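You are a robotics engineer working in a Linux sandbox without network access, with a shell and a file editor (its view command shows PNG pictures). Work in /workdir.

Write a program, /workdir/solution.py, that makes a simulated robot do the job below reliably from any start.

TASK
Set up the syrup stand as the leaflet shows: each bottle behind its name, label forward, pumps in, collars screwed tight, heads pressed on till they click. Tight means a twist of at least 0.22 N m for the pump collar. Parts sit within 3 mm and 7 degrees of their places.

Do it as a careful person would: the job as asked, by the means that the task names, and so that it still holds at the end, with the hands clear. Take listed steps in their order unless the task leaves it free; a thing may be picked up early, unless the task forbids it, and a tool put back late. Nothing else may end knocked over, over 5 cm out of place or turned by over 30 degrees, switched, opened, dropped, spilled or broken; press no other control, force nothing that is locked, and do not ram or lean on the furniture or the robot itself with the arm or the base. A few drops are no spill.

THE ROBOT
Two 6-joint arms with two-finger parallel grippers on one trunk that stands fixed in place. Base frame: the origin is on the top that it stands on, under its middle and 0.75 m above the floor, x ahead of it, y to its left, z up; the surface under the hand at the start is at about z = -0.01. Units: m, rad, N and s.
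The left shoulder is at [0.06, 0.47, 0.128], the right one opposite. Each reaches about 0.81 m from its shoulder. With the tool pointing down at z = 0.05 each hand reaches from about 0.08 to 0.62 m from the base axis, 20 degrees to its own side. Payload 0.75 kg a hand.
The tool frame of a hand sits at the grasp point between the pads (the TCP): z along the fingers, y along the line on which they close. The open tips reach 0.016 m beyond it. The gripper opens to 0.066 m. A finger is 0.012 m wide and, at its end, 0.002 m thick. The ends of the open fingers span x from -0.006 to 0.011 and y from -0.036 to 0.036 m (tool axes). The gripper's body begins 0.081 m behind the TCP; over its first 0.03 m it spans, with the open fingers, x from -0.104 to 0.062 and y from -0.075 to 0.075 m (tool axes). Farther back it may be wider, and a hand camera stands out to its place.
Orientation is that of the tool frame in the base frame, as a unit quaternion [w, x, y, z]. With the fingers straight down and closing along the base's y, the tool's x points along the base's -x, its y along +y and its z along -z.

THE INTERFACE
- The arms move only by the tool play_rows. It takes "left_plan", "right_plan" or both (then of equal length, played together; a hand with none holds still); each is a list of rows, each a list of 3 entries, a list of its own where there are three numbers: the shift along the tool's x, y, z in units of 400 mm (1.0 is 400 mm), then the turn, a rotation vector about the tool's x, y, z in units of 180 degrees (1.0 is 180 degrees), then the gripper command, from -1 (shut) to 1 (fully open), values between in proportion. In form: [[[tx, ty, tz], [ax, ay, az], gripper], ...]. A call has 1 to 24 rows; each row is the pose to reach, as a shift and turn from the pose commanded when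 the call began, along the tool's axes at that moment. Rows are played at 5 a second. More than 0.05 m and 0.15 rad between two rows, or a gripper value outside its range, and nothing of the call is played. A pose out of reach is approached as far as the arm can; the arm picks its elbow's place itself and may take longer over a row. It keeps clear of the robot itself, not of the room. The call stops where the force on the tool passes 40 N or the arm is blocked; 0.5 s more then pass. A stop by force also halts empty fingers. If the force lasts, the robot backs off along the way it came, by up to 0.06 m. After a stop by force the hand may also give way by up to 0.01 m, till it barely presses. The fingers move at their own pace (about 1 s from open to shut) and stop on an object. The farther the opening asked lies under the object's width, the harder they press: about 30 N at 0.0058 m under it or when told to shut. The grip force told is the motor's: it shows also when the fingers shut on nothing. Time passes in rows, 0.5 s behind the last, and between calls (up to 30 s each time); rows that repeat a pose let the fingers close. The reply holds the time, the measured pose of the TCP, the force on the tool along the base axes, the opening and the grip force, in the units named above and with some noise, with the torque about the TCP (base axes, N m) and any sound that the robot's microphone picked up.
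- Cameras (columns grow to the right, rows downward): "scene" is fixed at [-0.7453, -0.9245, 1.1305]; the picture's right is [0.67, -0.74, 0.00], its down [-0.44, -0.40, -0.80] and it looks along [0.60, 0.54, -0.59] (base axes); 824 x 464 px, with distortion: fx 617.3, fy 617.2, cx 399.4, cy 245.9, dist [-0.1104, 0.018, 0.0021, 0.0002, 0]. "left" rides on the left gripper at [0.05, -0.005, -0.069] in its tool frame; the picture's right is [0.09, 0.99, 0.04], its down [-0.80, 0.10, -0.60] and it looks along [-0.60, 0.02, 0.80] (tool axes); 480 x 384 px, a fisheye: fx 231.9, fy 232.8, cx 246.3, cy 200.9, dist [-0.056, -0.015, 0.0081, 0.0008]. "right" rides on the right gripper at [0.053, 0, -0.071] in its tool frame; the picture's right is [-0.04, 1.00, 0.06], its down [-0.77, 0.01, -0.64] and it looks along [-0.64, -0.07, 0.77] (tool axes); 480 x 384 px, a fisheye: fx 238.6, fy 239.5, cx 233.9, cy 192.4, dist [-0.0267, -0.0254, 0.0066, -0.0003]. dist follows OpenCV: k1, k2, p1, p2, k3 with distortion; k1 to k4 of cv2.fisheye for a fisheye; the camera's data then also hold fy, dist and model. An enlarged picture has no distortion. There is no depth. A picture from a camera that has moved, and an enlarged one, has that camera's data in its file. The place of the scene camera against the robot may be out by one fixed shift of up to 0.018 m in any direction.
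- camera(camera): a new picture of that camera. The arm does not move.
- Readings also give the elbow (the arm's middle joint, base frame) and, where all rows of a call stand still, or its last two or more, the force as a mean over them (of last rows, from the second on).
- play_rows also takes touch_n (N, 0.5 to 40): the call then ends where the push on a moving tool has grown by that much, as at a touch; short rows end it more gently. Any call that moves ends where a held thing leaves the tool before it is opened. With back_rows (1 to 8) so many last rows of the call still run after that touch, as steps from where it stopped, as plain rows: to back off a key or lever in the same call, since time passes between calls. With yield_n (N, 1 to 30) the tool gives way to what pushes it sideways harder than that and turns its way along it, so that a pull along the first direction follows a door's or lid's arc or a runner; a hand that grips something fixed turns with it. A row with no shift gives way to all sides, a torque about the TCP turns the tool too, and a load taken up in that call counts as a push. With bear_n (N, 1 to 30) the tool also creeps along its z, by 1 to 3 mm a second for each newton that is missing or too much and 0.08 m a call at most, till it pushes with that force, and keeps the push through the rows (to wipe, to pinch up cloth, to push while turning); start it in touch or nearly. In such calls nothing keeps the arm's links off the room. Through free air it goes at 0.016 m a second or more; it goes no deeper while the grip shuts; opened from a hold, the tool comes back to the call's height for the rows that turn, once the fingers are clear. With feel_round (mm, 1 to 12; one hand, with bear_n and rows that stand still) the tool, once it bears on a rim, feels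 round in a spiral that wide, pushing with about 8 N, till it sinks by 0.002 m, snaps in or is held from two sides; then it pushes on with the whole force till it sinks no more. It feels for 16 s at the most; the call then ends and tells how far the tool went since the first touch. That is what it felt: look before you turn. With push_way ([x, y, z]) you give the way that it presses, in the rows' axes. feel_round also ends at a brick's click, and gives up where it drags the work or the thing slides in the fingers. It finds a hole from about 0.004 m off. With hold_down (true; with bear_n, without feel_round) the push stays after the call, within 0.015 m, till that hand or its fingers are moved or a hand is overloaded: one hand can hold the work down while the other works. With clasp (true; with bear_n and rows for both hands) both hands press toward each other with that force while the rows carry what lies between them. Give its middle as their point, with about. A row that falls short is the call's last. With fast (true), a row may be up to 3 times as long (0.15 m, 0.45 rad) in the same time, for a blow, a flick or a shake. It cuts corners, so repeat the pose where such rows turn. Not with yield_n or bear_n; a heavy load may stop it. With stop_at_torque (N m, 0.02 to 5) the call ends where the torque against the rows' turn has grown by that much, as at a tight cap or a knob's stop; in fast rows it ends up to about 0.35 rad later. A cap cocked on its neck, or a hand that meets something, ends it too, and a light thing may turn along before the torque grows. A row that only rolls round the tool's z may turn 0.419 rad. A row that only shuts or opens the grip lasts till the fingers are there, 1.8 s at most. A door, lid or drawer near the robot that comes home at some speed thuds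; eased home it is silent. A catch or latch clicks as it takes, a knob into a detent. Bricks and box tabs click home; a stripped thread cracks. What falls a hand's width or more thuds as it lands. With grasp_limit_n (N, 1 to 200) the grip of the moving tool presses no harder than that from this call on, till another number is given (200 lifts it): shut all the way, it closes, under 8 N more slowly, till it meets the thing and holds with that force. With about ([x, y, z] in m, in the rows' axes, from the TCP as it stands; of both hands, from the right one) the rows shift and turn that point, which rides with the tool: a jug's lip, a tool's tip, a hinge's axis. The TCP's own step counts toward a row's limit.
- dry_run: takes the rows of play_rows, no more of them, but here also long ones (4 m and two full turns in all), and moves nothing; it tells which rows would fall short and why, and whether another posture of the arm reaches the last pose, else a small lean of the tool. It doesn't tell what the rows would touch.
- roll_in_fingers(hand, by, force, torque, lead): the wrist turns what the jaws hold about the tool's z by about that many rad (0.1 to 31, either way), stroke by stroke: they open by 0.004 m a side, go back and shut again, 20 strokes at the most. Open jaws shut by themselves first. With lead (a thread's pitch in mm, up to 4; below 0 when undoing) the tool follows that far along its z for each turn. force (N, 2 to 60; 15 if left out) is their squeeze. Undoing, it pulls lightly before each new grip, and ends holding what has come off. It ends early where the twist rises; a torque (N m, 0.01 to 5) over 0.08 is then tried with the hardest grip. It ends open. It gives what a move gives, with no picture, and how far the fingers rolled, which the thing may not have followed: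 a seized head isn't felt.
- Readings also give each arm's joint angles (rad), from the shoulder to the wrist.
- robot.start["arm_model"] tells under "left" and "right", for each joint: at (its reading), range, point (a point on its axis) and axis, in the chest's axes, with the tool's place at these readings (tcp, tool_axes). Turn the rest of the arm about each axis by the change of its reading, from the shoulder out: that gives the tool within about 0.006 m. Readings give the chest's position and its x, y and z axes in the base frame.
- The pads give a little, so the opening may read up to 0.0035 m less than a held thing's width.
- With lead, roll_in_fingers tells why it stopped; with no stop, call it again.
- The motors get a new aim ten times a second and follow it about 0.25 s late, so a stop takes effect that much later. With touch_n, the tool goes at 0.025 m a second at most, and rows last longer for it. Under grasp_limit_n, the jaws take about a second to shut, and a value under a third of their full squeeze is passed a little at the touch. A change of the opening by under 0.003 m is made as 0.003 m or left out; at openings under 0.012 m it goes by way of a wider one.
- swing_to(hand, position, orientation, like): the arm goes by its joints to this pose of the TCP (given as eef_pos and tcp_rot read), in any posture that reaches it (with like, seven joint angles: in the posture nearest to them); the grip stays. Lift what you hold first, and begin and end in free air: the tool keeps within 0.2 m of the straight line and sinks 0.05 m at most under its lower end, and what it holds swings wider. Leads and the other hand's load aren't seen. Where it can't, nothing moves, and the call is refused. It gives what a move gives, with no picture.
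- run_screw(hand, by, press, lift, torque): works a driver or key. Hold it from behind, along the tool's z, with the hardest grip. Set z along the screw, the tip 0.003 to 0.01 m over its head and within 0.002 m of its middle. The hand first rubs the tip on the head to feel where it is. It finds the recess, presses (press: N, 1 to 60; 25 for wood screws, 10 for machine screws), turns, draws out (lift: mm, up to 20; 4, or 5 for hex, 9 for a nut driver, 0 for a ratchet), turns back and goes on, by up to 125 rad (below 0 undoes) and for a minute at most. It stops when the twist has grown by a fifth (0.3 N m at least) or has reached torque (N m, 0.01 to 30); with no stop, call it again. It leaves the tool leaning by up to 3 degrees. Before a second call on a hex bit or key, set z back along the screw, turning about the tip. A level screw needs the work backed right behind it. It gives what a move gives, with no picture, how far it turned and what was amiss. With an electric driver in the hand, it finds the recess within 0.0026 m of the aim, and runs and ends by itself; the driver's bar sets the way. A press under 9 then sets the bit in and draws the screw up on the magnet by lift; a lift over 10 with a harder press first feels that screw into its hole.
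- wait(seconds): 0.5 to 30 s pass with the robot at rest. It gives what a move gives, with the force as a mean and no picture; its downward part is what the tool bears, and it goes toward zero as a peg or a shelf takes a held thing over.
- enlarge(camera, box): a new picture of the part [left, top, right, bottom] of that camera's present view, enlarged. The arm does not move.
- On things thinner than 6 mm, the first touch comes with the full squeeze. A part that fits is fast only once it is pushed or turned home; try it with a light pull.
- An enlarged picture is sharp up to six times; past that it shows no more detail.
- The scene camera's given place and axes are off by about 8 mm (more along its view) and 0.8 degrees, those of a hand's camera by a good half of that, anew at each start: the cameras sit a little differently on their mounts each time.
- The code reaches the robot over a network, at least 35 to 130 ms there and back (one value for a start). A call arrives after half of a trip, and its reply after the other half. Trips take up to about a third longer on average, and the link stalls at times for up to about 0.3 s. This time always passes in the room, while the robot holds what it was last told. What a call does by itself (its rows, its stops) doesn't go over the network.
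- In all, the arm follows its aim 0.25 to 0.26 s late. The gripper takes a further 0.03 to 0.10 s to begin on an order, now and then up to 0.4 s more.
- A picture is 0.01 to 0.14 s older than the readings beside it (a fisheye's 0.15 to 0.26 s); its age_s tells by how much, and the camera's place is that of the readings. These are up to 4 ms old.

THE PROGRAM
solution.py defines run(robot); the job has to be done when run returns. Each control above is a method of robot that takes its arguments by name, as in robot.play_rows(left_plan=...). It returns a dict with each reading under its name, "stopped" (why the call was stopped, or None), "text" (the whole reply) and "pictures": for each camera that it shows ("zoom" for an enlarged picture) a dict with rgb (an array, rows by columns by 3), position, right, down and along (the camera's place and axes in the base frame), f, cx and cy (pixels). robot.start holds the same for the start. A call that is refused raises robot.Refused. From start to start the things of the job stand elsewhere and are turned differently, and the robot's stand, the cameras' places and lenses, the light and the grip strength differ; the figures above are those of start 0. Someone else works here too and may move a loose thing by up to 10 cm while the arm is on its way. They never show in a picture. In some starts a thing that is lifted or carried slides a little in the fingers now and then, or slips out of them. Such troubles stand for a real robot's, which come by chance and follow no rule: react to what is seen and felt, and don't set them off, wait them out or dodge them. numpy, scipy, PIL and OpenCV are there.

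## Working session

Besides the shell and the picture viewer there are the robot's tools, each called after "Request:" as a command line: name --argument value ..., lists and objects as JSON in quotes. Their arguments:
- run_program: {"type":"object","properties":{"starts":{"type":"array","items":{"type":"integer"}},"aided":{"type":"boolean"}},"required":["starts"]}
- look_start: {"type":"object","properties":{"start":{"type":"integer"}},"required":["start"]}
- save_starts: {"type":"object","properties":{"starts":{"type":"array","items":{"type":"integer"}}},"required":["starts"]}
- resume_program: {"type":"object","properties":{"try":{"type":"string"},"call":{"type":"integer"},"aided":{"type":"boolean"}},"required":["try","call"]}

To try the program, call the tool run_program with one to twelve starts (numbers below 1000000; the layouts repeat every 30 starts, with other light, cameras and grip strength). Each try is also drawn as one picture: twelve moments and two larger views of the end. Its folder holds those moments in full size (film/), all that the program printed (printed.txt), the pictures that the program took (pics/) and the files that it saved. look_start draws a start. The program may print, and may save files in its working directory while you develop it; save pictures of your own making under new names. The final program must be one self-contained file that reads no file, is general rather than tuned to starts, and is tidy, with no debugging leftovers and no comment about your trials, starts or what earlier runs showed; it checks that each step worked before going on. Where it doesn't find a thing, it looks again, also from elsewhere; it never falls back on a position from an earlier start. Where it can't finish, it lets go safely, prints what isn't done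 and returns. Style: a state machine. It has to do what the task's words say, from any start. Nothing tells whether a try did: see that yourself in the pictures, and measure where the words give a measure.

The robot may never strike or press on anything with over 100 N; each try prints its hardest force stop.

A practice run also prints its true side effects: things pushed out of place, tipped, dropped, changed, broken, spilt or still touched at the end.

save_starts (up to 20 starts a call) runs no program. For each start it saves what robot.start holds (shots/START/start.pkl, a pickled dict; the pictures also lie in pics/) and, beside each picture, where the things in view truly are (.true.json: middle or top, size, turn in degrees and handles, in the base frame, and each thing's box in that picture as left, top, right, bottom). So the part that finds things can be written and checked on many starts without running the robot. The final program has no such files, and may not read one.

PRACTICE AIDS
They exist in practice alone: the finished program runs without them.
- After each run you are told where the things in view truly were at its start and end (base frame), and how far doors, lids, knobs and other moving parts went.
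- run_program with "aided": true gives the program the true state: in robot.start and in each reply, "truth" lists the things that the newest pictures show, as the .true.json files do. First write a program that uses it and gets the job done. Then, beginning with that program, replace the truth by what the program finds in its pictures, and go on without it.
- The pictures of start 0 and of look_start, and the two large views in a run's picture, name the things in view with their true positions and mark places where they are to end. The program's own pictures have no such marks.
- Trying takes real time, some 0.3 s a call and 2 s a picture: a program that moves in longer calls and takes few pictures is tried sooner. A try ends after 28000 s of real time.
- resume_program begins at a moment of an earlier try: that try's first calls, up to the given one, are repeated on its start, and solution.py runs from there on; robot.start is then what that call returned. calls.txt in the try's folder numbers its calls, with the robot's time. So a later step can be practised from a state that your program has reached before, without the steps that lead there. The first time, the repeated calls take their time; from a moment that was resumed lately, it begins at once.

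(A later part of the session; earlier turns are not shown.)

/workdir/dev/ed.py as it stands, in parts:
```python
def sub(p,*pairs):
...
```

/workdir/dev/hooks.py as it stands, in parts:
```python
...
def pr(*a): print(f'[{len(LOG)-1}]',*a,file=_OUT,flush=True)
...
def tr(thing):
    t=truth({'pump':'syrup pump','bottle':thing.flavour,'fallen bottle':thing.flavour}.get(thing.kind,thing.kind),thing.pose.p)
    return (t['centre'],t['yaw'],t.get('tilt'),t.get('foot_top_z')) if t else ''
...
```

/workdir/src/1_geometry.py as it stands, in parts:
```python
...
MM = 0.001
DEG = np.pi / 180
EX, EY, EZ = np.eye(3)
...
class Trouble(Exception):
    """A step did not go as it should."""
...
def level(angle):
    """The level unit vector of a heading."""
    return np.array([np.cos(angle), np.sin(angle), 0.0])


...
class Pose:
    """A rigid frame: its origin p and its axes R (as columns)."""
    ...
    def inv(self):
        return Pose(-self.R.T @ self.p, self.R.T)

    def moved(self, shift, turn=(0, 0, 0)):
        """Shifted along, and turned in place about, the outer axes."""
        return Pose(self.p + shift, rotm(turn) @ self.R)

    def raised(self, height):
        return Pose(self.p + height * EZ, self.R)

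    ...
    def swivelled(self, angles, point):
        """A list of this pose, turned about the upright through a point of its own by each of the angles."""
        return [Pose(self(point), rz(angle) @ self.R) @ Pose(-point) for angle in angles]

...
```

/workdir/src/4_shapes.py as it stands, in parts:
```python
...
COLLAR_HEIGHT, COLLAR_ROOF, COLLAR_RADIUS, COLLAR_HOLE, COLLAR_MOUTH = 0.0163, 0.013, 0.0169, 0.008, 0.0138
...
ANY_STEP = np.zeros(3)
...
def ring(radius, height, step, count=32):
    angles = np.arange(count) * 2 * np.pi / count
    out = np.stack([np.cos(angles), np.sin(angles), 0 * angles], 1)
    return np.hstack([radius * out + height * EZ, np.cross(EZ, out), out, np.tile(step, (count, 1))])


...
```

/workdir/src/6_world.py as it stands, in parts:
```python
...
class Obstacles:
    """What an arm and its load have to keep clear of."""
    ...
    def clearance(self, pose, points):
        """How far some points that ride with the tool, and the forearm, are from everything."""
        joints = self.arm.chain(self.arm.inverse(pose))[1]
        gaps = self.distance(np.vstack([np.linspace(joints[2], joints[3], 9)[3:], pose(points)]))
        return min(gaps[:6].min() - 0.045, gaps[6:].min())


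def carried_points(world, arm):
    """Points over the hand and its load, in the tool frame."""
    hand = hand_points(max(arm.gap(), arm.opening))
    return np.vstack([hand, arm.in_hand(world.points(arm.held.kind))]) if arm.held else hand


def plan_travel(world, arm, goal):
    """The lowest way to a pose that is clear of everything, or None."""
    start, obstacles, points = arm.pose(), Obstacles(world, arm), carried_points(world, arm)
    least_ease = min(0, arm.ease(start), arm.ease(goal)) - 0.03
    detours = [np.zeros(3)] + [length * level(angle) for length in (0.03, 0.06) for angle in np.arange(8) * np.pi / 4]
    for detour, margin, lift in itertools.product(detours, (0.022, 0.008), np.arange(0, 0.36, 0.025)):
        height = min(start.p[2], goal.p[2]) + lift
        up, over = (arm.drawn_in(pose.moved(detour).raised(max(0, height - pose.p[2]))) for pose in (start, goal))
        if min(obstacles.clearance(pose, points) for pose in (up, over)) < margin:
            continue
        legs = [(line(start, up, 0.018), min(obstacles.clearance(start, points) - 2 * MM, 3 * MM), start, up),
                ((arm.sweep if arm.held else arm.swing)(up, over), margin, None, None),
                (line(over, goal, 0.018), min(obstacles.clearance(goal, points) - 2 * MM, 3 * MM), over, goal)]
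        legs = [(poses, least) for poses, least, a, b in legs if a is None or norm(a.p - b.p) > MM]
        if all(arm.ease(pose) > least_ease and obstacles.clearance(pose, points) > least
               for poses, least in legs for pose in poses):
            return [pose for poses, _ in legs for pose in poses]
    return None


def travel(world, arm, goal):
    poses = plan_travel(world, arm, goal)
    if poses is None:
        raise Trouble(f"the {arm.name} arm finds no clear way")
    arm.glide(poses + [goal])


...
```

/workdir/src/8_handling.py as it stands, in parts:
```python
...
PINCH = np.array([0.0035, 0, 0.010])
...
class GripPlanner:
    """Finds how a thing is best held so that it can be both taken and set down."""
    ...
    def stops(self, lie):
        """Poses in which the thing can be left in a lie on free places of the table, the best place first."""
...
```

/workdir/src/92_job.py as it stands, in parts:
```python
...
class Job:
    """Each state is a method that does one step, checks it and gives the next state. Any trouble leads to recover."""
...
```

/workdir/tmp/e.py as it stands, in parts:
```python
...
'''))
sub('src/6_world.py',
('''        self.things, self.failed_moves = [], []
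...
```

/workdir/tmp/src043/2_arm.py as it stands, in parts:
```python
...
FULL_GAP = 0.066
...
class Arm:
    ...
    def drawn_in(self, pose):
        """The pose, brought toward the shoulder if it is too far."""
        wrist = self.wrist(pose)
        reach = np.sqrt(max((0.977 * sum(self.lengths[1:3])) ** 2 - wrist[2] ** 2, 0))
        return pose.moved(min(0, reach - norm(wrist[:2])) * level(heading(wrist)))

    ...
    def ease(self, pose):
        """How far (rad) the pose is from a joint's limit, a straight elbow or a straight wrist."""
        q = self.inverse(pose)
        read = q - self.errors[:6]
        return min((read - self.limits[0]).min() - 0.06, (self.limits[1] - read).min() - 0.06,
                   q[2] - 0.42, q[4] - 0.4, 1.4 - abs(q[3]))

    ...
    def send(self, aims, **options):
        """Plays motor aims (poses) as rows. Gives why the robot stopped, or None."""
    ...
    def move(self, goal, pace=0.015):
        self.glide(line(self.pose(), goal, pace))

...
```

```bash
cd /workdir && cat src/4_shapes.py src/5_spotting.py
```

```text
# -------------------------------------------------------------------- shapes
# Sizes are those of a set of scale 1; the scale is measured. An edge sample is a row of twelve
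# numbers: its place, its direction, the way out of the face, and the step of colour met that way.

FLAVOURS = ("vanilla", "cherry", "mint")
PAINT = {"table": (1, 1, 1), "wood": (0.52, 0.38, 0.28), "pocket": (0.2, 0.17, 0.15), "gold": (0.9, 0.7, 0.3),
         "vanilla": (1.17, 1.0, 0.25), "cherry": (0.9, 0.23, 0.23), "mint": (0.27, 0.8, 0.47)}
STAND_HEIGHT = 0.031
STAND_TOP = (0.2395, 0.0973)
PITCH = 0.078
POCKET_SIDE, POCKET_Y = 0.0513, 0.0087
PLATE, PLATE_Y = (0.0628, 0.0212), -0.0339
BOTTLE_HEIGHT, BOTTLE_HALF, BOTTLE_CORNER, BOTTLE_WALL = 0.116, 0.0248, 0.0098, (0.0024, 0.082)
BOTTLE_WEIGHT = 3.0
SYRUP_FOOT, SYRUP_TOP, SYRUP_HALF, SYRUP_CORNER = 0.0048, 0.0805, 0.0231, 0.0095
# Sections from the shoulder to the lip: half width, rounding, height.
SHOULDER = np.array([(24.8, 9.8, 84.5), (21, 14, 93), (13, 13, 100.5), (13, 13, 113)]) * MM
LABEL_BANDS, LABEL_HALF = (0.0313, 0.0473, 0.0637, 0.0785), 0.0125
NECK_FOOT, NECK_RADIUS, MOUTH_RADIUS = 0.103, 0.0134, 0.00977
NECK_PROFILE = np.array([(13.35, 104.6), (13.35, 113)]) * MM
PUMP_HEIGHT, PUMP_STEP, PUMP_SEAT, FLANGE_RADIUS = 0.1446, 0.1255, 0.103, 0.0127
PUMP_PROFILE = np.array([(3.4, 0), (3.4, 60.7), (9.15, 70.6), (9.15, 103), (12.7, 103), (12.7, 105), (7.6, 105),
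                         (7.6, 124), (6.1, 125.5), (5.2, 125.5), (5.2, 134.9), (3.6, 134.9), (3.6, 143.4),
                         (2.5, 144.6)]) * MM
HOLDER_HEIGHT, HOLDER_TOP, HOLDER_FOOT, HOLDER_PITCH = 0.114, (0.169, 0.0376), (0.176, 0.068), 0.0526
COLLAR_HEIGHT, COLLAR_ROOF, COLLAR_RADIUS, COLLAR_HOLE, COLLAR_MOUTH = 0.0163, 0.013, 0.0169, 0.008, 0.0138
COLLAR_SEAT, THREAD_LENGTH, THREAD_LEAD = PUMP_SEAT + 2 * MM - COLLAR_ROOF, 0.007, 0.003
COLLAR_PROFILE = np.array([(17.05, -0.3), (16.87, 14)]) * MM
HEAD_HEIGHT, HEAD_SOCKET, HEAD_RADIUS = 0.0205, 0.0113, 0.0122
HEAD_PROFILE = np.array([(11.2, 0.7), (11.46, 20.5)]) * MM
SPOUT, SPOUT_RADIUS = np.array([(0, -12, 15.9), (0, -32.2, 15), (0, -39.3, 9.9)]) * MM, 0.0031
ANY_STEP = np.zeros(3)
# The height of a part's middle on its axis, and the ways in which it may lie on the table once it has fallen:
# how far it is tipped and spun about its axis (degrees), and how high its middle then is.
MIDDLE = {"bottle": 0.0427, "pump": 0.072, "collar": 0.008, "head": 0.01}
LIES = {"bottle": [(90, 0, BOTTLE_HALF)], "pump": [(85, 0, 0.0099)],
        "collar": [(0, 0, 0.008), (90, 0, COLLAR_RADIUS), (180, 0, 0.008)],
        "head": [(0, 0, 0.01), (87, 77, 0.012), (87, -77, 0.012), (180, 180, 0.0105)]}


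def colour_step(inner, outer):
    return np.log(np.add(PAINT[outer], 0.1)) - np.log(np.add(PAINT[inner], 0.1))


def hue_step(inner):
    """The step from a colour to a grey of the same brightness."""
    step = colour_step(inner, "table")
    return step - step.mean()


def stroke(start, end, count, out, step):
    start, end = np.array(start, float), np.array(end, float)
    shares = np.linspace(0.1, 0.9, count)[:, None]
    return np.hstack([start + shares * (end - start), np.tile(np.r_[unit(end - start), out, step], (count, 1))])


def frame(middle, size, step, spacing=0.005, axes=(EX, EY)):
    """The four sides of a rectangle."""
    sides = []
    for i, sign in itertools.product((0, 1), (-1, 1)):
        centre, half = middle + sign * axes[i] * size[i] / 2, axes[1 - i] * size[1 - i] / 2
        sides.append(stroke(centre - half, centre + half, max(2, int(size[1 - i] / spacing)), sign * axes[i], step))
    return np.vstack(sides)


def ring(radius, height, step, count=32):
    angles = np.arange(count) * 2 * np.pi / count
    out = np.stack([np.cos(angles), np.sin(angles), 0 * angles], 1)
    return np.hstack([radius * out + height * EZ, np.cross(EZ, out), out, np.tile(step, (count, 1))])


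def facing(edges, eye):
    """How squarely the way out of each sample points at the eye."""
    return (unit(eye - edges[:, :3]) * edges[:, 6:9]).sum(1)


def flanks(start, end, radius, eye, step, spacing=0.003):
    """The two sides of a round rod as the eye sees them."""
    axis = unit(end - start)
    to_eye = eye - start - (eye - start) @ axis * axis
    if norm(to_eye) < 2 * radius:
        return np.zeros((0, 12))
    near = radius / norm(to_eye)
    outs = [near * unit(to_eye) + sign * np.sqrt(1 - near**2) * np.cross(axis, unit(to_eye)) for sign in (-1, 1)]
    count = 2 + int(norm(end - start) * norm(to_eye) / norm(eye - start) / spacing)
    return np.vstack([stroke(start + radius * out, end + radius * out, count, out, step) for out in outs])


def drum(profile, eye, step):
    """The silhouette of a body between two rings."""
    sides = flanks(profile[0, 1] * EZ, profile[1, 1] * EZ, profile[:, 0].mean(), eye, step)
    sides[:, :2] = sides[:, 6:8] * np.interp(sides[:, 2:3], profile[:, 1], profile[:, 0])
    rims = []
    for (radius, height), way in zip(profile, (-1, 1)):
        rim = ring(radius, height, step, 48)
        rims.append(rim[(facing(rim, eye) < 0) == (way * (eye[2] - height) > 0)])
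        rims[-1][:, 8] = way
    return np.vstack(rims + [sides])


def covered(points, eye, profile, way=1):
    """Whether a turned body lies before the points as the eye sees them, or with way -1 behind them."""
    rays = points[:, None] + way * np.geomspace(0.8 * MM, 0.13, 70)[:, None] * unit(eye - points)[:, None]
    radii = np.interp(rays[..., 2], profile[:, 1], profile[:, 0], left=0, right=0)
    return (norm(rays[..., :2], axis=2) < radii - 0.1 * MM).any(1)


def stand_outline(order):
    """The stand's top: its origin is the middle of it, and the name plates lie toward -y."""
    inner = []
    for slot, flavour in enumerate(order):
        x = (slot - 1) * PITCH
        inner.append(frame(np.array([x, POCKET_Y, 0]), (POCKET_SIDE,) * 2, colour_step("pocket", "wood")))
        inner.append(frame(np.array([x, PLATE_Y, 0]), PLATE, colour_step(flavour, "wood"), 0.004))
    rim = frame(np.zeros(3), STAND_TOP, colour_step("wood", "table"), 0.006)

    def outline(eye):
        return np.vstack(inner + [rim[facing(rim, eye) < -0.1]])
    return outline


def rounded_square(half, corner, height, step):
    bends = ring(corner, height, step, 24)[1::2]
    bends[:, :2] += (half - corner) * np.sign(bends[:, :2])
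    sides = frame(height * EZ, (2 * (half - corner),) * 2, step, 0.0025)
    sides[:, :3] += corner * sides[:, 6:9]
    return np.vstack([bends, sides])


def corner_flanks(half, corner, low, high, eye, step):
    """The two sides of an upright body with a rounded square for its section."""
    edges = np.vstack([flanks(np.r_[xy, low], np.r_[xy, high], corner, eye, step)
                       for xy in itertools.product((corner - half, half - corner), repeat=2)])
    return edges[(edges[:, :2] * edges[:, 6:8] > 0).all(1)]


def bottle_outline(flavour):
    """The glass, and the syrup, which fades toward its edges. Origin: the middle of the foot; the label faces -y."""
    step = 0.2 * unit(hue_step(flavour))
    near = np.vstack([rounded_square(BOTTLE_HALF, BOTTLE_CORNER, BOTTLE_WALL[0], ANY_STEP),
                      rounded_square(SYRUP_HALF, SYRUP_CORNER, SYRUP_FOOT, step),
                      rounded_square(SYRUP_HALF, SYRUP_CORNER, SYRUP_TOP, ANY_STEP)])
    far = rounded_square(SYRUP_HALF, SYRUP_CORNER, SYRUP_TOP, step)
    lip, throat = ring(MOUTH_RADIUS, BOTTLE_HEIGHT, step), ring(MOUTH_RADIUS, NECK_FOOT, step)
    neck = np.array([(NECK_RADIUS + MM, NECK_FOOT), (NECK_RADIUS + MM, BOTTLE_HEIGHT)])

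    def outline(eye):
        sides = corner_flanks(SYRUP_HALF, SYRUP_CORNER, SYRUP_FOOT, SYRUP_TOP, eye, step)
        labelled = (sides[:, 1] < 0) & (sides[:, 2] > LABEL_BANDS[0])
        body = np.vstack([corner_flanks(BOTTLE_HALF, BOTTLE_CORNER, *BOTTLE_WALL, eye, ANY_STEP), sides[~labelled],
                          near[facing(near, eye) > 0.16], far[facing(far, eye) < 0.12]])
        mouth = np.vstack([lip[norm(sighted(lip, eye, NECK_FOOT), axis=1) < MOUTH_RADIUS],
                           throat[norm(sighted(throat, eye, BOTTLE_HEIGHT), axis=1) < MOUTH_RADIUS],
                           drum(NECK_PROFILE, eye, -step)])
        on_syrup = norm(sighted(mouth, eye, SYRUP_TOP), 4, axis=1) < SYRUP_HALF - 1.5 * MM
        end_on = abs((unit(eye - body[:, :3]) * body[:, 3:6]).sum(1)) > 0.92
        return np.vstack([body[~covered(body[:, :3], eye, neck) & ~(end_on & (body[:, 5] == 0))], mouth[on_syrup]])
    return outline


def labelled_bottle_outline(flavour, lowest=0.0):
    plain, step = bottle_outline(flavour), colour_step(flavour, "table")
    bands = np.vstack([stroke((-LABEL_HALF, -BOTTLE_HALF, z), (LABEL_HALF, -BOTTLE_HALF, z), 8, way * EZ, step + 0.2)
                       for z, way in zip(LABEL_BANDS, (1, -1, 1, -1))])

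    def outline(eye):
        edges = np.vstack([plain(eye), bands[unit(eye - bands[:, :3])[:, 1] < -0.2]])
        return edges[edges[:, 2] >= lowest]
    return outline


def fallen_bottle_outline(flavour):
    step = 0.2 * unit(hue_step(flavour))
    half, corner, heights = SHOULDER.T[..., None]

    def outline(eye):
        parts = [corner_flanks(BOTTLE_HALF, BOTTLE_CORNER, *BOTTLE_WALL, eye, ANY_STEP),
                 corner_flanks(SYRUP_HALF, SYRUP_CORNER, SYRUP_FOOT, SYRUP_TOP, eye, step)[::2]]
        for height, way in ((SYRUP_FOOT, -1), (SYRUP_TOP, 1)):
            end = rounded_square(SYRUP_HALF, SYRUP_CORNER, height, step)
            parts.append(end[facing(end, eye) * way * np.sign(height - eye[2]) > 0.2])
            parts[-1][:, 6:9] = way * EZ
        for out in np.outer((-1, 1), unit(np.cross(EZ, eye))):
            neck = (half - corner) * np.sign(out) + corner * out + heights * EZ
            parts += [stroke(start, end, 6, out, ANY_STEP) for start, end in zip(neck, neck[1:])]
        return np.vstack(parts)
    return outline


def sighted(edges, eye, height):
    """Where the lines of sight through the samples pass a height."""
    rays = edges[:, :3] - eye
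    return eye[:2] + rays[:, :2] * (height - eye[2]) / rays[:, 2:]


def pump_outline(eye, lowest=0.0):
    """A pump from some height up. Origin: the end of its tube."""
    parts = [ring(radius, height, ANY_STEP, int(6 + 2.2 * radius / MM))
             for radius, height in PUMP_PROFILE[np.r_[0, 5:14]]]
    parts += [flanks(low[1] * EZ, high[1] * EZ, low[0], eye, ANY_STEP, 0.002)
              for low, high in zip(PUMP_PROFILE, PUMP_PROFILE[1:]) if low[0] == high[0]]
    edges = np.vstack(parts)
    return edges[(edges[:, 2] >= lowest) & ~covered(edges[:, :3], eye, PUMP_PROFILE)]


def collar_outline(eye):
    """Origin: the middle of the collar's open foot."""
    hole = ring(COLLAR_HOLE, COLLAR_HEIGHT, -hue_step("gold"))
    return np.vstack([drum(COLLAR_PROFILE, eye, hue_step("gold")), hole[facing(hole, eye) > 0]])


def fallen_collar_outline(eye):
    """The silhouette and the openings that face the eye, which tell its ends apart."""
    step, over = hue_step("gold"), unit(eye - MIDDLE["collar"] * EZ)[2]
    openings = [(ring(COLLAR_HOLE, COLLAR_HEIGHT, ANY_STEP), over > 0.2), (ring(COLLAR_MOUTH, 0, ANY_STEP), over < -0.2),
                (ring(COLLAR_HOLE, COLLAR_ROOF + MM, -step), over < -0.8)]
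    profile = np.array([(COLLAR_RADIUS, 0), (COLLAR_RADIUS - 0.3 * MM, COLLAR_HEIGHT - 0.3 * MM)])
    return np.vstack([drum(profile, eye, step)] + [edges for edges, seen in openings if seen])


def fitted_collar_outline(eye):
    edges = drum(COLLAR_PROFILE, eye, ANY_STEP)
    return edges[~covered(edges[:, :3] + COLLAR_SEAT * EZ, eye, PUMP_PROFILE[6:] + [MM, 0])]


def head_outline(eye):
    """Origin: the middle of the head's foot; the spout points along -y."""
    step = np.full(3, 0.6)
    body = drum(HEAD_PROFILE, eye, step)
    spout = np.vstack([flanks(start, end, SPOUT_RADIUS, eye, step, 0.002) for start, end in zip(SPOUT, SPOUT[1:])])
    from_spout = norm(np.cross(unit(body[:, None, :3] - eye), np.linspace(*SPOUT[:2], 12) - eye), axis=2).min(1)
    profile = np.array([(HEAD_RADIUS + MM, 0), (HEAD_RADIUS + MM, HEAD_HEIGHT)])
    lost = covered(spout[:, :3], eye, profile) | covered(spout[:, :3], eye, profile, -1)
    return np.vstack([body[from_spout > 1.6 * SPOUT_RADIUS], spout[~lost]])


def post(radius, low, high, half=(0, 0), middle=(0, 0)):
    """An upright solid with a rounded rectangle for its section: middle, half sizes, rounding."""
    return np.r_[middle, (low + high) / 2, half, (high - low) / 2, radius]


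SOLIDS = {
    "stand": [post(0, -STAND_HEIGHT, 0, np.divide(STAND_TOP, 2))],
    "holder": [post(0, 0, HOLDER_HEIGHT, np.divide(HOLDER_TOP, 2)), post(0, 0, 0.004, np.divide(HOLDER_FOOT, 2))],
    "bottle": [post(0.0098, 0, 0.09, (0.015, 0.015)), post(0.021, 0.09, 0.099),
               post(NECK_RADIUS, 0.099, BOTTLE_HEIGHT)],
    "pump": [post(0.0034, 0, 0.065), post(0.0092, 0.065, PUMP_SEAT), post(FLANGE_RADIUS, PUMP_SEAT, 0.105),
             post(0.0076, 0.105, 0.125), post(0.0052, 0.125, PUMP_HEIGHT)],
    "collar": [post(COLLAR_RADIUS, 0, COLLAR_HEIGHT)],
    "head": [post(HEAD_RADIUS, 0, HEAD_HEIGHT), post(SPOUT_RADIUS, 0.008, 0.019, (0, 0.013), (0, -0.025))],
}

# Sections through a finger in the tool frame (mm): z, x from and to, y from and to beyond half the gap.
FINGER = np.array([(16, -1.5, 8.5, 0, 2.6), (-25, -17, 18, 4, 20), (-38, -23, 26, 5, 27), (-50, -28, 31, 5, 29),
                   (-62, -20, 20, 5, 29), (-76, -20, 20, 5, 29)]) * MM


def finger_pieces(gap, rim=0.7 * MM):
    """The corners of convex pieces that cover the fingers."""
    sections = [np.array([(x, y + gap / 2, z + rim) for x in (x0 - rim, x1 + rim) for y in (y0 - rim, y1 + rim)])
                for z, x0, x1, y0, y1 in FINGER]
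    return [np.vstack(pair) * [1, side, 1] for pair in zip(sections, sections[1:]) for side in (-1, 1)]


def lattice(low, high, spacing=0.013):
    """Points over the faces of a box."""
    lines = [np.linspace(a, b, int((b - a) / spacing) + 2) for a, b in zip(low, high)]
    points = np.array(list(itertools.product(*lines)))
    return points[((points == low) | (points == high)).any(1)]


# The rail, the motor, the housing that stands out in front, and the camera.
HAND_BODY = np.vstack([lattice((-0.02, -0.077, -0.101), (0.02, 0.077, -0.076), 0.016),
                       lattice((-0.04, -0.035, -0.23), (0.03, 0.035, -0.11), 0.04),
                       lattice((-0.112, -0.025, -0.142), (-0.055, 0.025, -0.098), 0.018),
                       lattice((0.042, -0.009, -0.096), (0.063, 0.009, -0.07))])
FINGER_SLICES = np.vstack([np.linspace(front, back, int((front[0] - back[0]) / 0.007) + 1, endpoint=False)
                           for front, back in zip(FINGER, FINGER[1:])])
FINGER_POINTS = np.array([(x, y, z) for z, x0, x1, y0, y1 in FINGER_SLICES
                          for x in (x0, (x0 + x1) / 2, x1) for y in (y0, y1)])


def hand_points(gap):
    finger = FINGER_POINTS + gap / 2 * EY
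    return np.vstack([finger, finger * [1, -1, 1], HAND_BODY])


# ------------------------------------------------------------------ spotting
# Rough poses from colours, the likeliest first. Each is checked by a closer look before it is believed.


def spot_stand(view):
    """Poses of the stand, each with its order of names: two plates with the third colour between them."""
    chart, height = Chart([view]), STAND_HEIGHT - 5 * MM
    masks, blobs = {}, []
    for flavour in FLAVOURS:
        mask = cv2.morphologyEx((chart.layer(flavour, height) > 0.4).astype(np.uint8), cv2.MORPH_CLOSE, np.ones((5, 5)))
        masks[flavour] = cv2.morphologyEx(mask, cv2.MORPH_OPEN, np.ones((3, 3)))
        _, _, stats, middles = cv2.connectedComponentsWithStats(masks[flavour])
        blobs += [(flavour, middle[::-1]) for stat, middle in zip(stats[1:], middles[1:]) if 90 < stat[4] < 900]
    for (first, left), (last, right) in itertools.permutations(blobs, 2):
        between = [flavour for flavour in FLAVOURS if flavour not in (first, last)]
        middle, size = (left + right) / 2, chart.cell * norm(right - left) / (2 * PITCH)
        row, column = middle.astype(int)
        if (first != last and left[1] > right[1] and 0.7 < size < 1.35
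                and masks[between[0]][row - 3:row + 4, column - 3:column + 4].sum() > 10):
            R = rz(heading(right - left))
            yield Pose(np.r_[chart.low + chart.cell * middle, height] - PLATE_Y * R[:, 1], R), (first, *between, last)


def spot_bottles(chart, table, scale, flavour):
    surface = chart.layer(flavour, table + scale * SYRUP_TOP)
    score = chart.around(surface, 0.012, 0.022) - 0.5 * chart.around(surface, 0.032, 0.04)
    return [Pose(np.r_[xy, table]) for _, xy in chart.peaks(score, 0.25, 0.05)]


def spot_collars(chart, table, scale):
    gold, light = (chart.layer(hue, table + scale * COLLAR_HEIGHT) for hue in ("gold", "light"))
    hole = soft(chart.around(light, 0, 0.005) / chart.around(light, 0.01, 0.015), 0.95, 0.7)
    body = np.maximum(hole * chart.around(gold, 0.01, 0.015), 0.6 * chart.around(gold, 0, 0.01))
    return [Pose(np.r_[xy, table]) for _, xy in chart.peaks(body - chart.around(gold, 0.024, 0.03), 0.3)]


def turned_peaks(chart, table, yaws, scores, least, apart):
    """Poses at the peaks of scores that are given for each of some headings."""
    best = np.argmax(scores, axis=0)
    return [Pose(np.r_[xy, table], rz(yaws[best[tuple(np.rint((xy - chart.low) / chart.cell).astype(int))]]))
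            for _, xy in chart.peaks(np.max(scores, axis=0), least, apart)]


def spot_fallen_bottles(chart, table, scale, flavour):
    syrup, yaws = chart.layer(flavour, table + scale * BOTTLE_HALF), np.arange(0, 180, 6) * DEG
    scores = [chart.along(syrup, yaw, (-0.022, 0.022), (-0.042, 0.042)) for yaw in yaws]
    return turned_peaks(chart, table, yaws, scores, 0.4, 0.06)


def spot_fallen_pumps(chart, table, scale):
    """Places of fallen pumps: a pale ridge with a pump's edges."""
    light, edges = (chart.layer(hue, table + 0.01) for hue in ("light", "grain"))
    lie = Pose(R=rotm(EX * np.pi / 2)) @ Pose(-MIDDLE["pump"] * EZ)
    sides, yaws, scores = moved_edges(pump_outline(EY), lie), np.arange(0, 360, 4) * DEG, []
    for yaw in yaws:
        left, right = (chart.beside(light, side * 0.013 * level(yaw)) for side in (-1, 1))
        ridge = soft(light - np.maximum(left, right), 0, 0.08) * soft(np.minimum(left, right), 0.4, 0.6)
        traced = chart.traced(edges, moved_edges(sides[abs(sides[:, 4]) > 0.9], Pose(R=rz(yaw)), scale))
        scores.append(chart.along(ridge, yaw, (-0.003, 0.003), (-0.07, 0.07)) * traced.astype(np.float32))
    return turned_peaks(chart, table, yaws, scores, 0.2, 0.07)


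def spot_heads(chart, table, scale):
    black = chart.layer("black", table + scale * COLLAR_HEIGHT)
    dark = soft(chart.layer("light", table + scale * COLLAR_HEIGHT), 1.0, 0.3)
    body = chart.around(black, 0, 0.009) - chart.around(black, 0.017, 0.022)
    yaws, scores = np.arange(0, 360, 6) * DEG, []
    for yaw in yaws:
        left, spout, right = (chart.along(dark, yaw, (x - 0.0025, x + 0.0025), (-0.035, -0.021))
                              for x in (-0.01, 0, 0.01))
        scores.append(body * (0.3 + np.tanh(3 * (spout - np.maximum(left, right)))))
    return turned_peaks(chart, table, yaws, scores, 0.2, 0.025)


def spot_holders(chart, table, scale):
    """Poses of the holder: a bar of bluish steel with the round, warmer flanges of three pumps on it."""
    steel, edges = (chart.layer(hue, table + scale * HOLDER_HEIGHT + 3 * MM) for hue in ("steel", "grain"))
    steel, flange = chart.around(steel, 0, 0.009), chart.traced(edges, ring(scale * FLANGE_RADIUS, 0, ANY_STEP, 48))
    yaws, scores, bar = np.arange(-90, 90, 2) * DEG, [], frame(np.zeros(3), HOLDER_TOP, ANY_STEP, 0.002)
    for yaw in yaws:
        places = np.outer([-1.43, -1, -0.5, 0, 0.5, 1, 1.43], scale * HOLDER_PITCH * level(yaw))
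        row = np.array([chart.beside(steel, place) for place in places])
        warmer = np.minimum(np.vstack([row[:-1:2] - row[1::2], row[2::2] - row[1::2]]), 0.2).mean(0)
        flanges = np.mean([chart.beside(flange, place) for place in places[1::2]], axis=0)
        sides = [chart.traced(edges, moved_edges(bar[side * bar[:, 1] > 0], Pose(R=rz(yaw)), scale))
                 for side in (-1, 1)]
        scores.append((warmer * flanges * np.minimum(*sides)).astype(np.float32))
    return turned_peaks(chart, table, yaws, scores, 0.01, 0.03)
```

```bash
cd /workdir && cat tmp/t4.py; echo ------; cat dev/hooks.py; echo ------; cat dev/exp_drop.py; echo -----; cat dev/exp_fall.py; echo ----; cat dev/mock.py; cat dev/ed.py
```

```text
import sys,time; sys.path.insert(0,'tmp')
from mc1 import *
rng=np.random.default_rng(0)
for n in [0,1,2,3,4,5,6,7,9,10,12,13,14,15,16,17]:
    o=[];t0=time.time();m=Mock(n)
    for kind in LIES:
      for lie in [l for l in LIES[kind] if l[0]]:
        k=rng.integers(3);w,b=prepared(n,kind,k);loose=w.loose;w.loose=lambda kk:[x for x in loose(kk) if kk!=kind or x is b]
        while 1:
            b.pose=Pose([rng.uniform(.05,.35),rng.uniform(-.3,.3),w.table],rz(rng.uniform(0,6.28)))@w.lying(kind,*lie)
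            if Obstacles(w,m.arms[0],[b]).distance(b.pose(w.points(b.kind))).min()>.012: break
        w.places.append(b.pose.p);s=f'| {kind[0]}{b.tipped}'
        for step in range(6):
          try:
            x=choose_move(w,m.arms,kind,STEPS[kind][k:])
            a=x.arm;a.held,a.in_hand=b,x.hold.inv();a.pose=lambda:(b.pose@x.hold).raised(.115 if kind=='pump' else .02)
            ok=plan_travel(w,a,(x.target@x.hold).raised(.115 if kind=='pump' else .03));a.held=None
            low=ok and min(p(np.vstack([HAND_BODY,x.hold.inv()(w.points(kind))]))[:,2].min() for p in ok)-w.table
            before=b.tipped;b.pose=x.target
            s+=f" {'R' if b.tipped==before else ''}{a.name[0]}{x.hold.tilt/DEG:.0f}:{x.merit:.1f}{'' if ok else ' NOWAY'}{' LOW' if ok and low<.005 else ''}"
            if not b.tipped: break
            if before==2 and b.tipped==1 and kind=='head': b.pose=b.pose@Pose(R=rz(-73*DEG))
          except Trouble: s+=' FAIL';break
        o.append(s)
    print(n,*o,round(time.time()-t0),flush=True)
------

import pickle, time
LOG=[]
_OUT=open('out.txt','w')
np.set_printoptions(precision=2,suppress=True,linewidth=200)
def pr(*a): print(f'[{len(LOG)-1}]',*a,file=_OUT,flush=True)
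def _strip(r):
    r=dict(r); r['pictures']={k:{a:b for a,b in v.items() if a!='rgb'} for k,v in r['pictures'].items()}; return r
_init,_call=Link.__init__,Link.call
def _i(self,robot): _init(self,robot); LOG.append(('start',{},_strip(robot.start)))
def _c(self,control,**kw):
    r=_call(self,control,**kw); LOG.append((control,kw,_strip(r)))
    extra=[l for l in r['text'].split('\n') if not l.startswith(('left_','right_','time_s','chest','right joints','left joints','taken','stops so far')) and 'times; it has' not in l]
    if extra or r['stopped']: pr('  TEXT',control,[e[:100] for e in extra])
    return r
Link.__init__,Link.call=_i,_c
def savelog(): pickle.dump(LOG,open('log.pkl','wb'))
U6=np.repeat([1e3,1/DEG],3)
def truth(word,near=None):
    for l in LOG[:-6:-1]:
        T=[t for t in l[2].get('truth') or [] if word in t['name']]
        if T: return min(T,key=lambda t:0 if near is None else norm(np.subtract(t['centre'],near)))
def tr(thing):
    t=truth({'pump':'syrup pump','bottle':thing.flavour,'fallen bottle':thing.flavour}.get(thing.kind,thing.kind),thing.pose.p)
    return (t['centre'],t['yaw'],t.get('tilt'),t.get('foot_top_z')) if t else ''
FITS=[]
_fit=Fit.__init__
def _f(self,*a,**k): _fit(self,*a,**k); FITS.append(self)
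Fit.__init__=_f
_measure=measure
def measure(world,thing,views,*a,**k):
    b=thing.pose;n=len(FITS);r=_measure(world,thing,views,*a,**k);f=max(FITS[n:],key=lambda f:f.match)
    pr('measure',thing,thing.tipped or '',bool(r),round(f.match,2),f.support,'d',(b.to(f.pose)*U6).round(1),'at',(f.pose.p*1e3).round(1),round(f.pose.yaw/DEG,1),tr(thing));return r
_ch=check_hold
def check_hold(world,arm,*a,**k):
    b=arm.in_hand;t=arm.held;n=len(FITS)
    try: r=_ch(world,arm,*a,**k)
    except Trouble: pr('hold FAILED',t,arm.gap(),max([f.match for f in FITS[n:]]+[0]),tr(t));raise
    h=world.scale*t.handle.point;P=arm.pose()@arm.in_hand
    pr('hold',t,round(FITS[n].match,2),round(max(f.match for f in FITS[n:]),2),'d',np.r_[(arm.in_hand(h)-b(h))*1e3,b.to(arm.in_hand)[3:]/DEG].round(1),'gap',arm.gap(),arm.reading('grasp_force'),'at',(P.p*1e3).round(1),round(P.yaw/DEG,1),round(P.tilt/DEG,1),tr(t));return r
_nudge=Arm.nudge
VERB=[0]
def _n(self,goal,point,rise,**k):
    _nudge(self,goal,point,rise,**k)
    if VERB[0]: pr('  n',round(rise*1e3,1),k.get('push',0),'off',(self.off(goal,point)*U6).round(1),'z',round(self.pose()(point)[2]*1e3,1),'F',self.reading('contact_force').round().astype(int))
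Arm.nudge=_n
_lc=label_contrasts
def label_contrasts(*a):
    r=_lc(*a);pr('label',{k:round(float(v),2) for k,v in r.items()});return r
DRIVES=[]
_drive=Arm.drive
def _d(self,path,push=0.,learn=.5,**k):
    last,ways=self.joints(),np.zeros(6)
    for q in path: ways=np.clip(ways+(q-last)/.0012,-1,1);last=q
    r=_drive(self,path,push,learn,**k);q=self.joints()
    DRIVES.append(dict(n=len(LOG)-1,h=self.name,rows=len(path),ways=ways,want=last,q=q,aim=self.inverse(self.aim),held=self.held and self.held.kind,push=push,learn=learn,J=self.jacobian(q,self.forward(q).p),miss=self.forward(q).to(self.forward(last))))
    return r
Arm.drive=_d
def savelog(): pickle.dump(LOG,open('log.pkl','wb'));pickle.dump(DRIVES,open('drives.pkl','wb'))

_P=lambda P:None if P is None else (P.p,P.R)
_Q=lambda P:None if P is None else Pose(*P)
CHECK={};BASE=[0];RESUME=None;STOP=[None]
def checkpoint(job,name):
    world,arms=job.world,job.arms;n=len(LOG)-1+BASE[0];m=job.move;ix=lambda t:world.things.index(t) if t in world.things else None
    CHECK[n]=dict(name=name,scale=world.scale,order=world.order,things=[(t.kind,_P(t.pose),t.flavour,t.slot,t.done) for t in world.things],start={k:v for k,v in LOG[0][2].items() if k!='truth'},read=_strip(job.link.readings),
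      arms=[dict(errors=a.errors,bias=a.bias,aim=_P(a.aim),opening=a.opening,held=ix(a.held),in_hand=_P(a.in_hand)) for a in arms],tours=list(job.tours),places=list(world.places),sounds=job.link.sounds,part=ix(job.part),
      move=m and (m.merit,arms.index(m.arm),ix(m.thing),_P(m.hold),_P(m.target),m.slot,tuple(m.handle)),homes=[_P(t.home) for t in world.things])
    return n
def restore(robot):
    BASE[0],c=RESUME
    st=dict(c['start']);st['pictures']={k:dict(v,rgb=np.zeros((384,480,3),np.uint8)) for k,v in st['pictures'].items()}
    class R:
        start=st
        def __getattr__(s,k): return getattr(robot,k)
    job=Job(R());world=job.world;job.link.readings=robot.start if 'time_s' in robot.start else c['read']
    world.scale,world.order,job.calibrated,job.tours,job.link.sounds=c['scale'],c['order'],True,c.get('tours',[]),c.get('sounds','')
    for kind,P,f,slot,*done in c['things']:
        t=Thing(kind,Pose(*P),f);t.slot=slot;t.done=done[0] if done else slot is not None;world.things.append(t)
    world.places=c.get('places') or [t.pose.p for t in world.things];world.stand=world.things[0];th=lambda i:None if i is None else world.things[i]
    for a,d in zip(job.arms,c['arms']):
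        a.errors,a.bias,a.aim,a.opening,a.held,a.in_hand=d['errors'],d.get('bias',np.zeros(6)),Pose(*d['aim']),d['opening'],th(d['held']),_Q(d['in_hand'])
    m=c.get('move');job.part=th(c.get('part'))
    if m: job.move=Move(m[0],job.arms[m[1]],th(m[2]),Handle(*m[6]) if len(m)>6 else th(m[2]) and HANDLES[th(m[2]).kind],_Q(m[3]),_Q(m[4]),m[5])
    for t,h in zip(world.things,c.get('homes',[])): t.home=_Q(h)
    for t in world.things: t.handle=job.move.handle if m and t is job.move.thing else HANDLES.get(t.kind)
    return job,getattr(job,c.get('name','choose'))
def _state(name,f):
    def g(self):
        n=checkpoint(self,name) if self.calibrated and name not in('accept','recover','finish') and len(LOG)-1+BASE[0] not in CHECK else len(LOG)-1+BASE[0]
        m=self.move
        if name=='take': pr('TAKE',n,m.thing,m.slot,round(m.merit,2),m.arm.name,(tool_angles((m.thing.pose@m.hold).R)/DEG).round(),(tool_angles((m.target@m.hold).R)[:2]/DEG).round(),'tipped',m.thing.tipped,'width',m.handle.width)
        elif name=='accept': pr('ACCEPT',self.part,self.part.slot,(self.world.seat(self.part.kind,self.part.slot).to(self.part.pose)*U6).round(1),tr(self.part))
        elif name!='choose': pr(name.upper(),n,self.trouble if name=='recover' else '',round(time.process_time()),self.link.readings['time_s'])
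        if name=='recover': print(n,str(self.trouble)[:90])
        if STOP[0] and STOP[0](self,name): return None
        return f(self)
    return g
for _n_ in 'calibrate choose search take put_back place screw press check accept recover finish'.split(): setattr(Job,_n_,_state(_n_,getattr(Job,_n_)))
def _wrap(name,show):
    f=globals()[name]
    def g(*a,**k):
        r=f(*a,**k);pr(' ',name,*show(r,*a,**k));return r
    globals()[name]=g
_wrap('gauge_collar',lambda r,w,arm,slot:(round(r*1e3,1),tr(w.fitted('collar',slot))))
_wrap('plan_stroke',lambda r,*a:(r[0].name,len(r[1]),(tool_angles(r[1][0].R)/DEG).round()))
_wrap('twist',lambda r,arm:(round(r,2),arm.gap()))
_wrap('press',lambda r,arm,goal,point,most:(arm.link.clicked(),(arm.off(goal,point)*U6).round(1),[round(l[2][arm.name+'_contact_force'][2]) for l in LOG[-5:] if 'time_s' in l[2]]))
_lower=Arm.lower
def _l(self,goal,point,*a,**k):
    n=len(LOG);r=_lower(self,goal,point,*a,**k);pr('  lower',len(LOG)-n,'left',round(r*1e3,1),(self.off(goal,point)*U6).round(1),self.reading('contact_force').round(),tr(self.held) if self.held else '');return r
Arm.lower=_l
def run(robot):
    try:
        if RESUME:
            job,first=restore(robot);job.calibrate=first
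            job.run()
        else: Job(robot).run()
    finally:
        savelog();pickle.dump(CHECK,open('check.pkl','wb'))
------

DROPPED=[]
_place=Job.place
def _p(self):
    arm,thing=self.move.arm,self.move.thing
    if thing.kind=='bottle' and thing.flavour not in DROPPED and len(DROPPED)<2:
        DROPPED.append(thing.flavour);rng=np.random.default_rng(int(abs(arm.errors[0])*1e7))
        ob=Obstacles(self.world,arm);pts=carried_points(self.world,arm)
        for a in rng.uniform(0,6.28,60):
            g=arm.pose().moved(.015*EZ,level(a)*40*DEG)
            if arm.ease(g)>0 and ob.clearance(g,pts)>.01 and g(pts)[:,2].min()>self.world.table+.01 and all(arm.ease(p)>-.05 for p in line(arm.pose(),g,.01)):
                arm.move(g);arm.opening=FULL_GAP;arm.send([arm.aim]*6);arm.move(arm.drawn_in(g.raised(.06)));arm.opening=0
                pr('DROPPED',tr(thing))
                raise Trouble('the held thing left the tool')
    return _place(self)
Job.place=_p
STOP[0]=lambda job,name: name=='take' and job.move.thing.kind=='pump'
-----

FALLS=[]
def _experiment(self):
    world,arms=self.world,self.arms
    if self.tours and any(world.missing(kind) for kind in STEPS): return self.search
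    checkpoint(self,'choose')
    rng=np.random.default_rng(int(abs(arms[0].errors[0])*1e7))
    for thing in world.loose('head')+world.loose('collar')+world.loose('pump')[:2]:
      try:
        pl=GripPlanner(world,arms,thing);m=None
        for stop in pl.stops():
            m=pl.best(thing.pose,stop.raised(.03),.04)
            if m and m.merit>.3: break
        if not m: pr('no move',thing);continue
        self.move=m;arm=m.arm;make_room(world,arms,arm);take(world,m)
        base=m.target.raised(rng.uniform(.05,.14)-.03*(thing.kind=='pump'))@arm.in_hand.inv();ob=Obstacles(world,arm);pts=carried_points(world,arm);g=base
        for a in rng.uniform(0,6.28,60):
            h=base.moved(0*EZ,level(a)*rng.uniform(10,55)*DEG*(.3 if thing.kind=='pump' else 1))
            if arm.ease(h)>0 and ob.clearance(h,pts)>.02 and h(pts)[:,2].min()>world.table+.01 and plan_travel(world,arm,h): g=h;break
        travel(world,arm,g);P=arm.pose()@arm.in_hand;arm.grip(FULL_GAP);arm.held=None;world.things.remove(thing);arm.link.call('wait',seconds=1.5)
        name={'pump':'syrup pump'}.get(thing.kind,thing.kind)
        def find():
            T=[t for t in LOG[-1][2]['truth'] if name in t['name'] and all(norm(np.subtract(t['centre'],o.pose.p)[:2])>.02 for o in world.things if o.kind!='stand')]
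            return min(T,key=lambda t:norm(np.subtract(t['centre'],P.p)[:2])) if T else None
        overlook(world,arm,*P.p[:2]);t=find();N=[len(LOG)-1]
        pr('FELL',thing,(P.p*1e3).round(),round(P.tilt/DEG),t and (t['centre'],t['yaw'],t.get('tilt'),t['foot_top_z']))
        if not t: continue
        c=np.r_[t['centre'][:2],world.table];ghost=Thing('collar',Pose(c))
        for a in itertools.islice(look_round(world,arms,ghost),3):
            close_view(world,a,ghost,{'pump':.07,'head':.03,'collar':.018}[thing.kind]);N.append(len(LOG)-1)
        FALLS.append((thing.kind,t,N));world.things.append(ghost)
      except SETBACKS as e:
        pr('trouble',e)
        for a in arms:
            with contextlib.suppress(*SETBACKS): a.held=None;a.grip(FULL_GAP);withdraw(world,a)
    pickle.dump(FALLS,open('falls.pkl','wb'))
_choose=Job.choose
Job.choose=lambda self:_experiment(self) if self.calibrated else _choose(self)
----
"""A robot without physics or real pictures: catches slips of the pen and planning failures."""
from sol import *
import sol
from truth import things
class Mock:
    Refused=KeyError
    def __init__(s,n):
        s.start=pickle.load(open(f'/workdir/shots/{n}/start.pkl','rb'));s.r=dict(s.start);s.link=Link(s);s.arms=[Arm(s.link,h) for h in('left','right')];s.rows=0
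        s.aim={a.name:a.aim for a in s.arms}
    def play_rows(s,**kw):
        for a in s.arms:
            if a.name+'_plan' in kw:
                row=kw[a.name+'_plan'][-1];s.rows+=len(kw[a.name+'_plan']);aim=a.aim@Pose(np.array(row[0])*.4,rotm(np.array(row[1])*np.pi))
                q=a.inverse(aim)-FRICTION_BAND.mean(0);T=a.forward(q);j=np.zeros(7);j[JOINTS]=(q-a.zero)*a.signs
                s.r=dict(s.r,**{a.name+'_joint angles':j,a.name+'_eef_pos':T.p,a.name+'_tcp_rot':np.roll(Rotation.from_matrix(T.R).as_quat(),1),a.name+'_finger_gap':(row[2]+1)*.033},stopped=None,text='')
        return s.r
def sub(p,*pairs):
    p='/workdir/'+p;s=open(p).read()
    for a,b in pairs:
        if isinstance(a,tuple):
            i=s.index(a[0]);j=s.index(a[1],i) if a[1] else len(s);s=s[:i]+b+s[j:]
        else:
            assert s.count(a)==1,(p,a,s.count(a));s=s.replace(a,b)
    open(p,'w').write(s)
```

```bash
cd /workdir && python3 - <<'E'
import sys; sys.path.insert(0,'dev')
from ed import sub
sub('src/6_world.py',
("""    least_ease = min(0, arm.ease(start), arm.ease(goal)) - 0.03
""","""    least_ease = min(0, arm.ease(start), arm.ease(goal)) - 0.03
    floor = min(world.table + 0.02, *(pose(points)[:, 2].min() - 2 * MM for pose in (start, goal)))
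"""),
("""        if all(arm.ease(pose) > least_ease and obstacles.clearance(pose, points) > least
               for poses, least in legs for pose in poses):""",
"""        if all(arm.ease(pose) > least_ease and pose(points)[:, 2].min() > floor
               and obstacles.clearance(pose, points) > least for poses, least in legs for pose in poses):"""))
sub('src/4_shapes.py',
("""    openings = [(ring(COLLAR_HOLE, COLLAR_HEIGHT, ANY_STEP), over > 0.2), (ring(COLLAR_MOUTH, 0, ANY_STEP), over < -0.2),
""","""    openings = [(ring(COLLAR_HOLE, COLLAR_HEIGHT, ANY_STEP), over > 0.2),
                (ring(COLLAR_MOUTH, 0, ANY_STEP), over < -0.2),
"""))
E
./mk && python3 dev/lint.py; timeout 560 python3 tmp/t4.py; nproc
```

```text
2333 solution.py
unused []
undefined []
0 | b1 Rr90:0.0 r138:0.9 | p1 l128:1.0 | c1 r128:1.0 NOWAY | c2 l38:1.0 Rl105:0.5 l128:1.0 | h1 Rr75:0.2 r128:1.0 | h1 Rl105:0.2 l128:1.0 | h2 l38:1.0 Rr105:0.3 l128:1.0 29
1 | b1 FAIL | p1 l120:0.2 | c1 r128:0.2 | c2 r38:0.8 l128:0.2 | h1 Rl105:0.4 l128:1.0 | h1 Rl128:0.3 l128:1.0 | h2 l38:1.0 Rl105:0.4 l128:1.0 22
2 | b1 Rl90:0.3 l138:0.9 | p1 l138:0.9 | c1 l128:1.0 | c2 l38:1.0 Rl105:0.5 l128:1.0 | h1 r128:0.8 | h1 l128:1.0 | h2 Rl38:0.4 l38:0.7 Rl75:0.3 l128:1.0 27
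3 | b1 Rr75:0.0 r128:1.0 | p1 r128:0.4 | c1 Rr75:0.5 l128:1.0 | c2 r38:0.9 l128:0.9 | h1 l128:1.0 | h1 l128:1.0 | h2 Rl38:0.5 r48:0.9 Rl105:0.5 l128:1.0 23
4 | b1 FAIL | p1 l128:1.0 | c1 l128:1.0 | c2 l48:0.9 l128:0.1 | h1 l128:1.0 | h1 l128:1.0 | h2 Rl38:0.3 r38:1.0 Rl75:0.5 r128:1.0 15
5 | b1 Rl90:0.2 l128:1.0 | p1 FAIL | c1 l128:1.0 | c2 r38:1.0 l128:0.3 | h1 Rl90:0.3 l128:1.0 | h1 l128:0.3 | h2 Rr38:0.2 r38:1.0 Rr105:0.4 r128:1.0 30
6 | b1 l128:1.0 | p1 r105:0.1 | c1 Rr105:0.5 l128:1.0 | c2 r38:1.0 Rl105:0.5 l128:1.0 | h1 l128:1.0 | h1 r128:1.0 | h2 l38:0.3 Rl105:0.4 r128:1.0 15
7 | b1 l128:1.0 | p1 l105:0.1 | c1 Rl75:0.1 l128:1.0 | c2 l38:0.9 l128:1.0 | h1 l128:1.0 | h1 l128:0.9 | h2 Rl38:0.3 r38:1.0 Rl105:0.2 r128:1.0 22
9 | b1 r128:0.6 | p1 l128:0.8 | c1 Rr105:0.5 r128:1.0 | c2 r38:1.0 Rr105:0.5 r128:1.0 | h1 l128:1.0 | h1 Rr120:0.8 r128:1.0 | h2 Rr38:0.1 r48:0.8 Rr75:0.5 r128:1.0 25
10 | b1 Rl90:0.3 l128:1.0 | p1 l128:0.7 | c1 Rl75:0.1 l128:1.0 | c2 l38:1.0 l128:1.0 | h1 Rl75:0.3 l128:1.0 | h1 l128:1.0 | h2 Rr15:0.5 l38:1.0 Rl75:0.3 l128:1.0 32
12 | b1 Rl75:0.0 r128:1.0 | p1 Rl105:0.1 r128:1.0 | c1 l128:1.0 | c2 r38:1.0 Rr105:0.5 r128:1.0 | h1 r128:1.0 | h1 l138:0.9 | h2 r38:0.5 Rr105:0.5 r128:1.0 17
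13 | b1 l128:1.0 | p1 Rr75:0.0 l128:1.0 | c1 r128:1.0 | c2 r38:0.6 Rl75:0.5 l128:1.0 | h1 l128:1.0 | h1 Rl105:0.2 l138:0.9 | h2 Rl38:0.7 l38:1.0 Rl105:0.2 l128:1.0 25
14 | b1 r128:1.0 | p1 l120:0.7 | c1 r128:0.4 | c2 r38:1.0 Rr75:0.5 l128:1.0 | h1 r128:1.0 | h1 Rr105:0.5 r128:1.0 | h2 l38:1.0 Rl105:0.5 l128:1.0 16
15 | b1 FAIL | p1 l105:0.2 | c1 FAIL | c2 l38:1.0 r128:1.0 | h1 l128:1.0 | h1 Rl75:0.1 l138:0.9 | h2 Rl38:0.3 r38:1.0 Rl120:0.8 l128:1.0 39
16 | b1 Rl105:0.1 l128:1.0 | p1 l105:0.2 | c1 r128:1.0 | c2 r38:1.0 l128:0.5 | h1 r128:0.4 | h1 Rr75:0.0 l128:1.0 | h2 l38:1.0 Rl105:0.5 l128:1.0 15
17 | b1 Rl105:0.2 r128:1.0 | p1 Rr75:0.1 r128:1.0 | c1 r128:1.0 | c2 r38:1.0 Rl105:0.5 l128:1.0 | h1 r128:0.9 | h1 Rl75:0.4 r138:0.9 | h2 Rl38:0.6 r48:0.9 Rl105:0.5 l128:1.0 27
2
```

```bash
cd /workdir && cat > dev/exp_drop2.py <<'E'

DROPPED=[]
_place=Job.place
def _p(self):
    arm,thing=self.move.arm,self.move.thing
    if thing.kind in KINDS and DROPPED.count(thing.kind)<1 and not thing.home.tilt>.7:
        rng=np.random.default_rng(int(abs(arm.errors[0])*1e7)+len(DROPPED))
        ob=Obstacles(self.world,arm);pts=carried_points(self.world,arm);base=arm.pose()
        if thing.kind=='pump':
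            stop=next(GripPlanner(self.world,self.arms,thing).stops(Pose()),None)
            if stop: base=Pose(stop.p+.03*EZ,(arm.pose()@arm.in_hand).R)@arm.in_hand.inv()
        for a in rng.uniform(0,6.28,80):
            g=base.moved({'bottle':.015,'pump':.01}.get(thing.kind,rng.uniform(.03,.07))*EZ,level(a)*{'bottle':40,'pump':8}.get(thing.kind,rng.uniform(35,65))*DEG)
            if thing.kind=='pump': g=g.swivelled([rng.uniform(-1,1)],PINCH)[0]
            if arm.ease(g)>0 and ob.clearance(g,pts)>.01 and g(pts)[:,2].min()>self.world.table+.01 and plan_travel(self.world,arm,g):
                DROPPED.append(thing.kind)
                travel(self.world,arm,g);arm.opening=FULL_GAP;arm.send([arm.aim]*6)
                if thing.kind=='bottle': arm.move(arm.drawn_in(g.raised(.06)))
                arm.opening=0
                pr('DROPPED',tr(thing))
                raise Trouble('the held thing left the tool')
    return _place(self)
Job.place=_p
KINDS=('head','collar')
E
./mk dev/hooks.py dev/exp_drop2.py
```

```text
2477 solution.py
```

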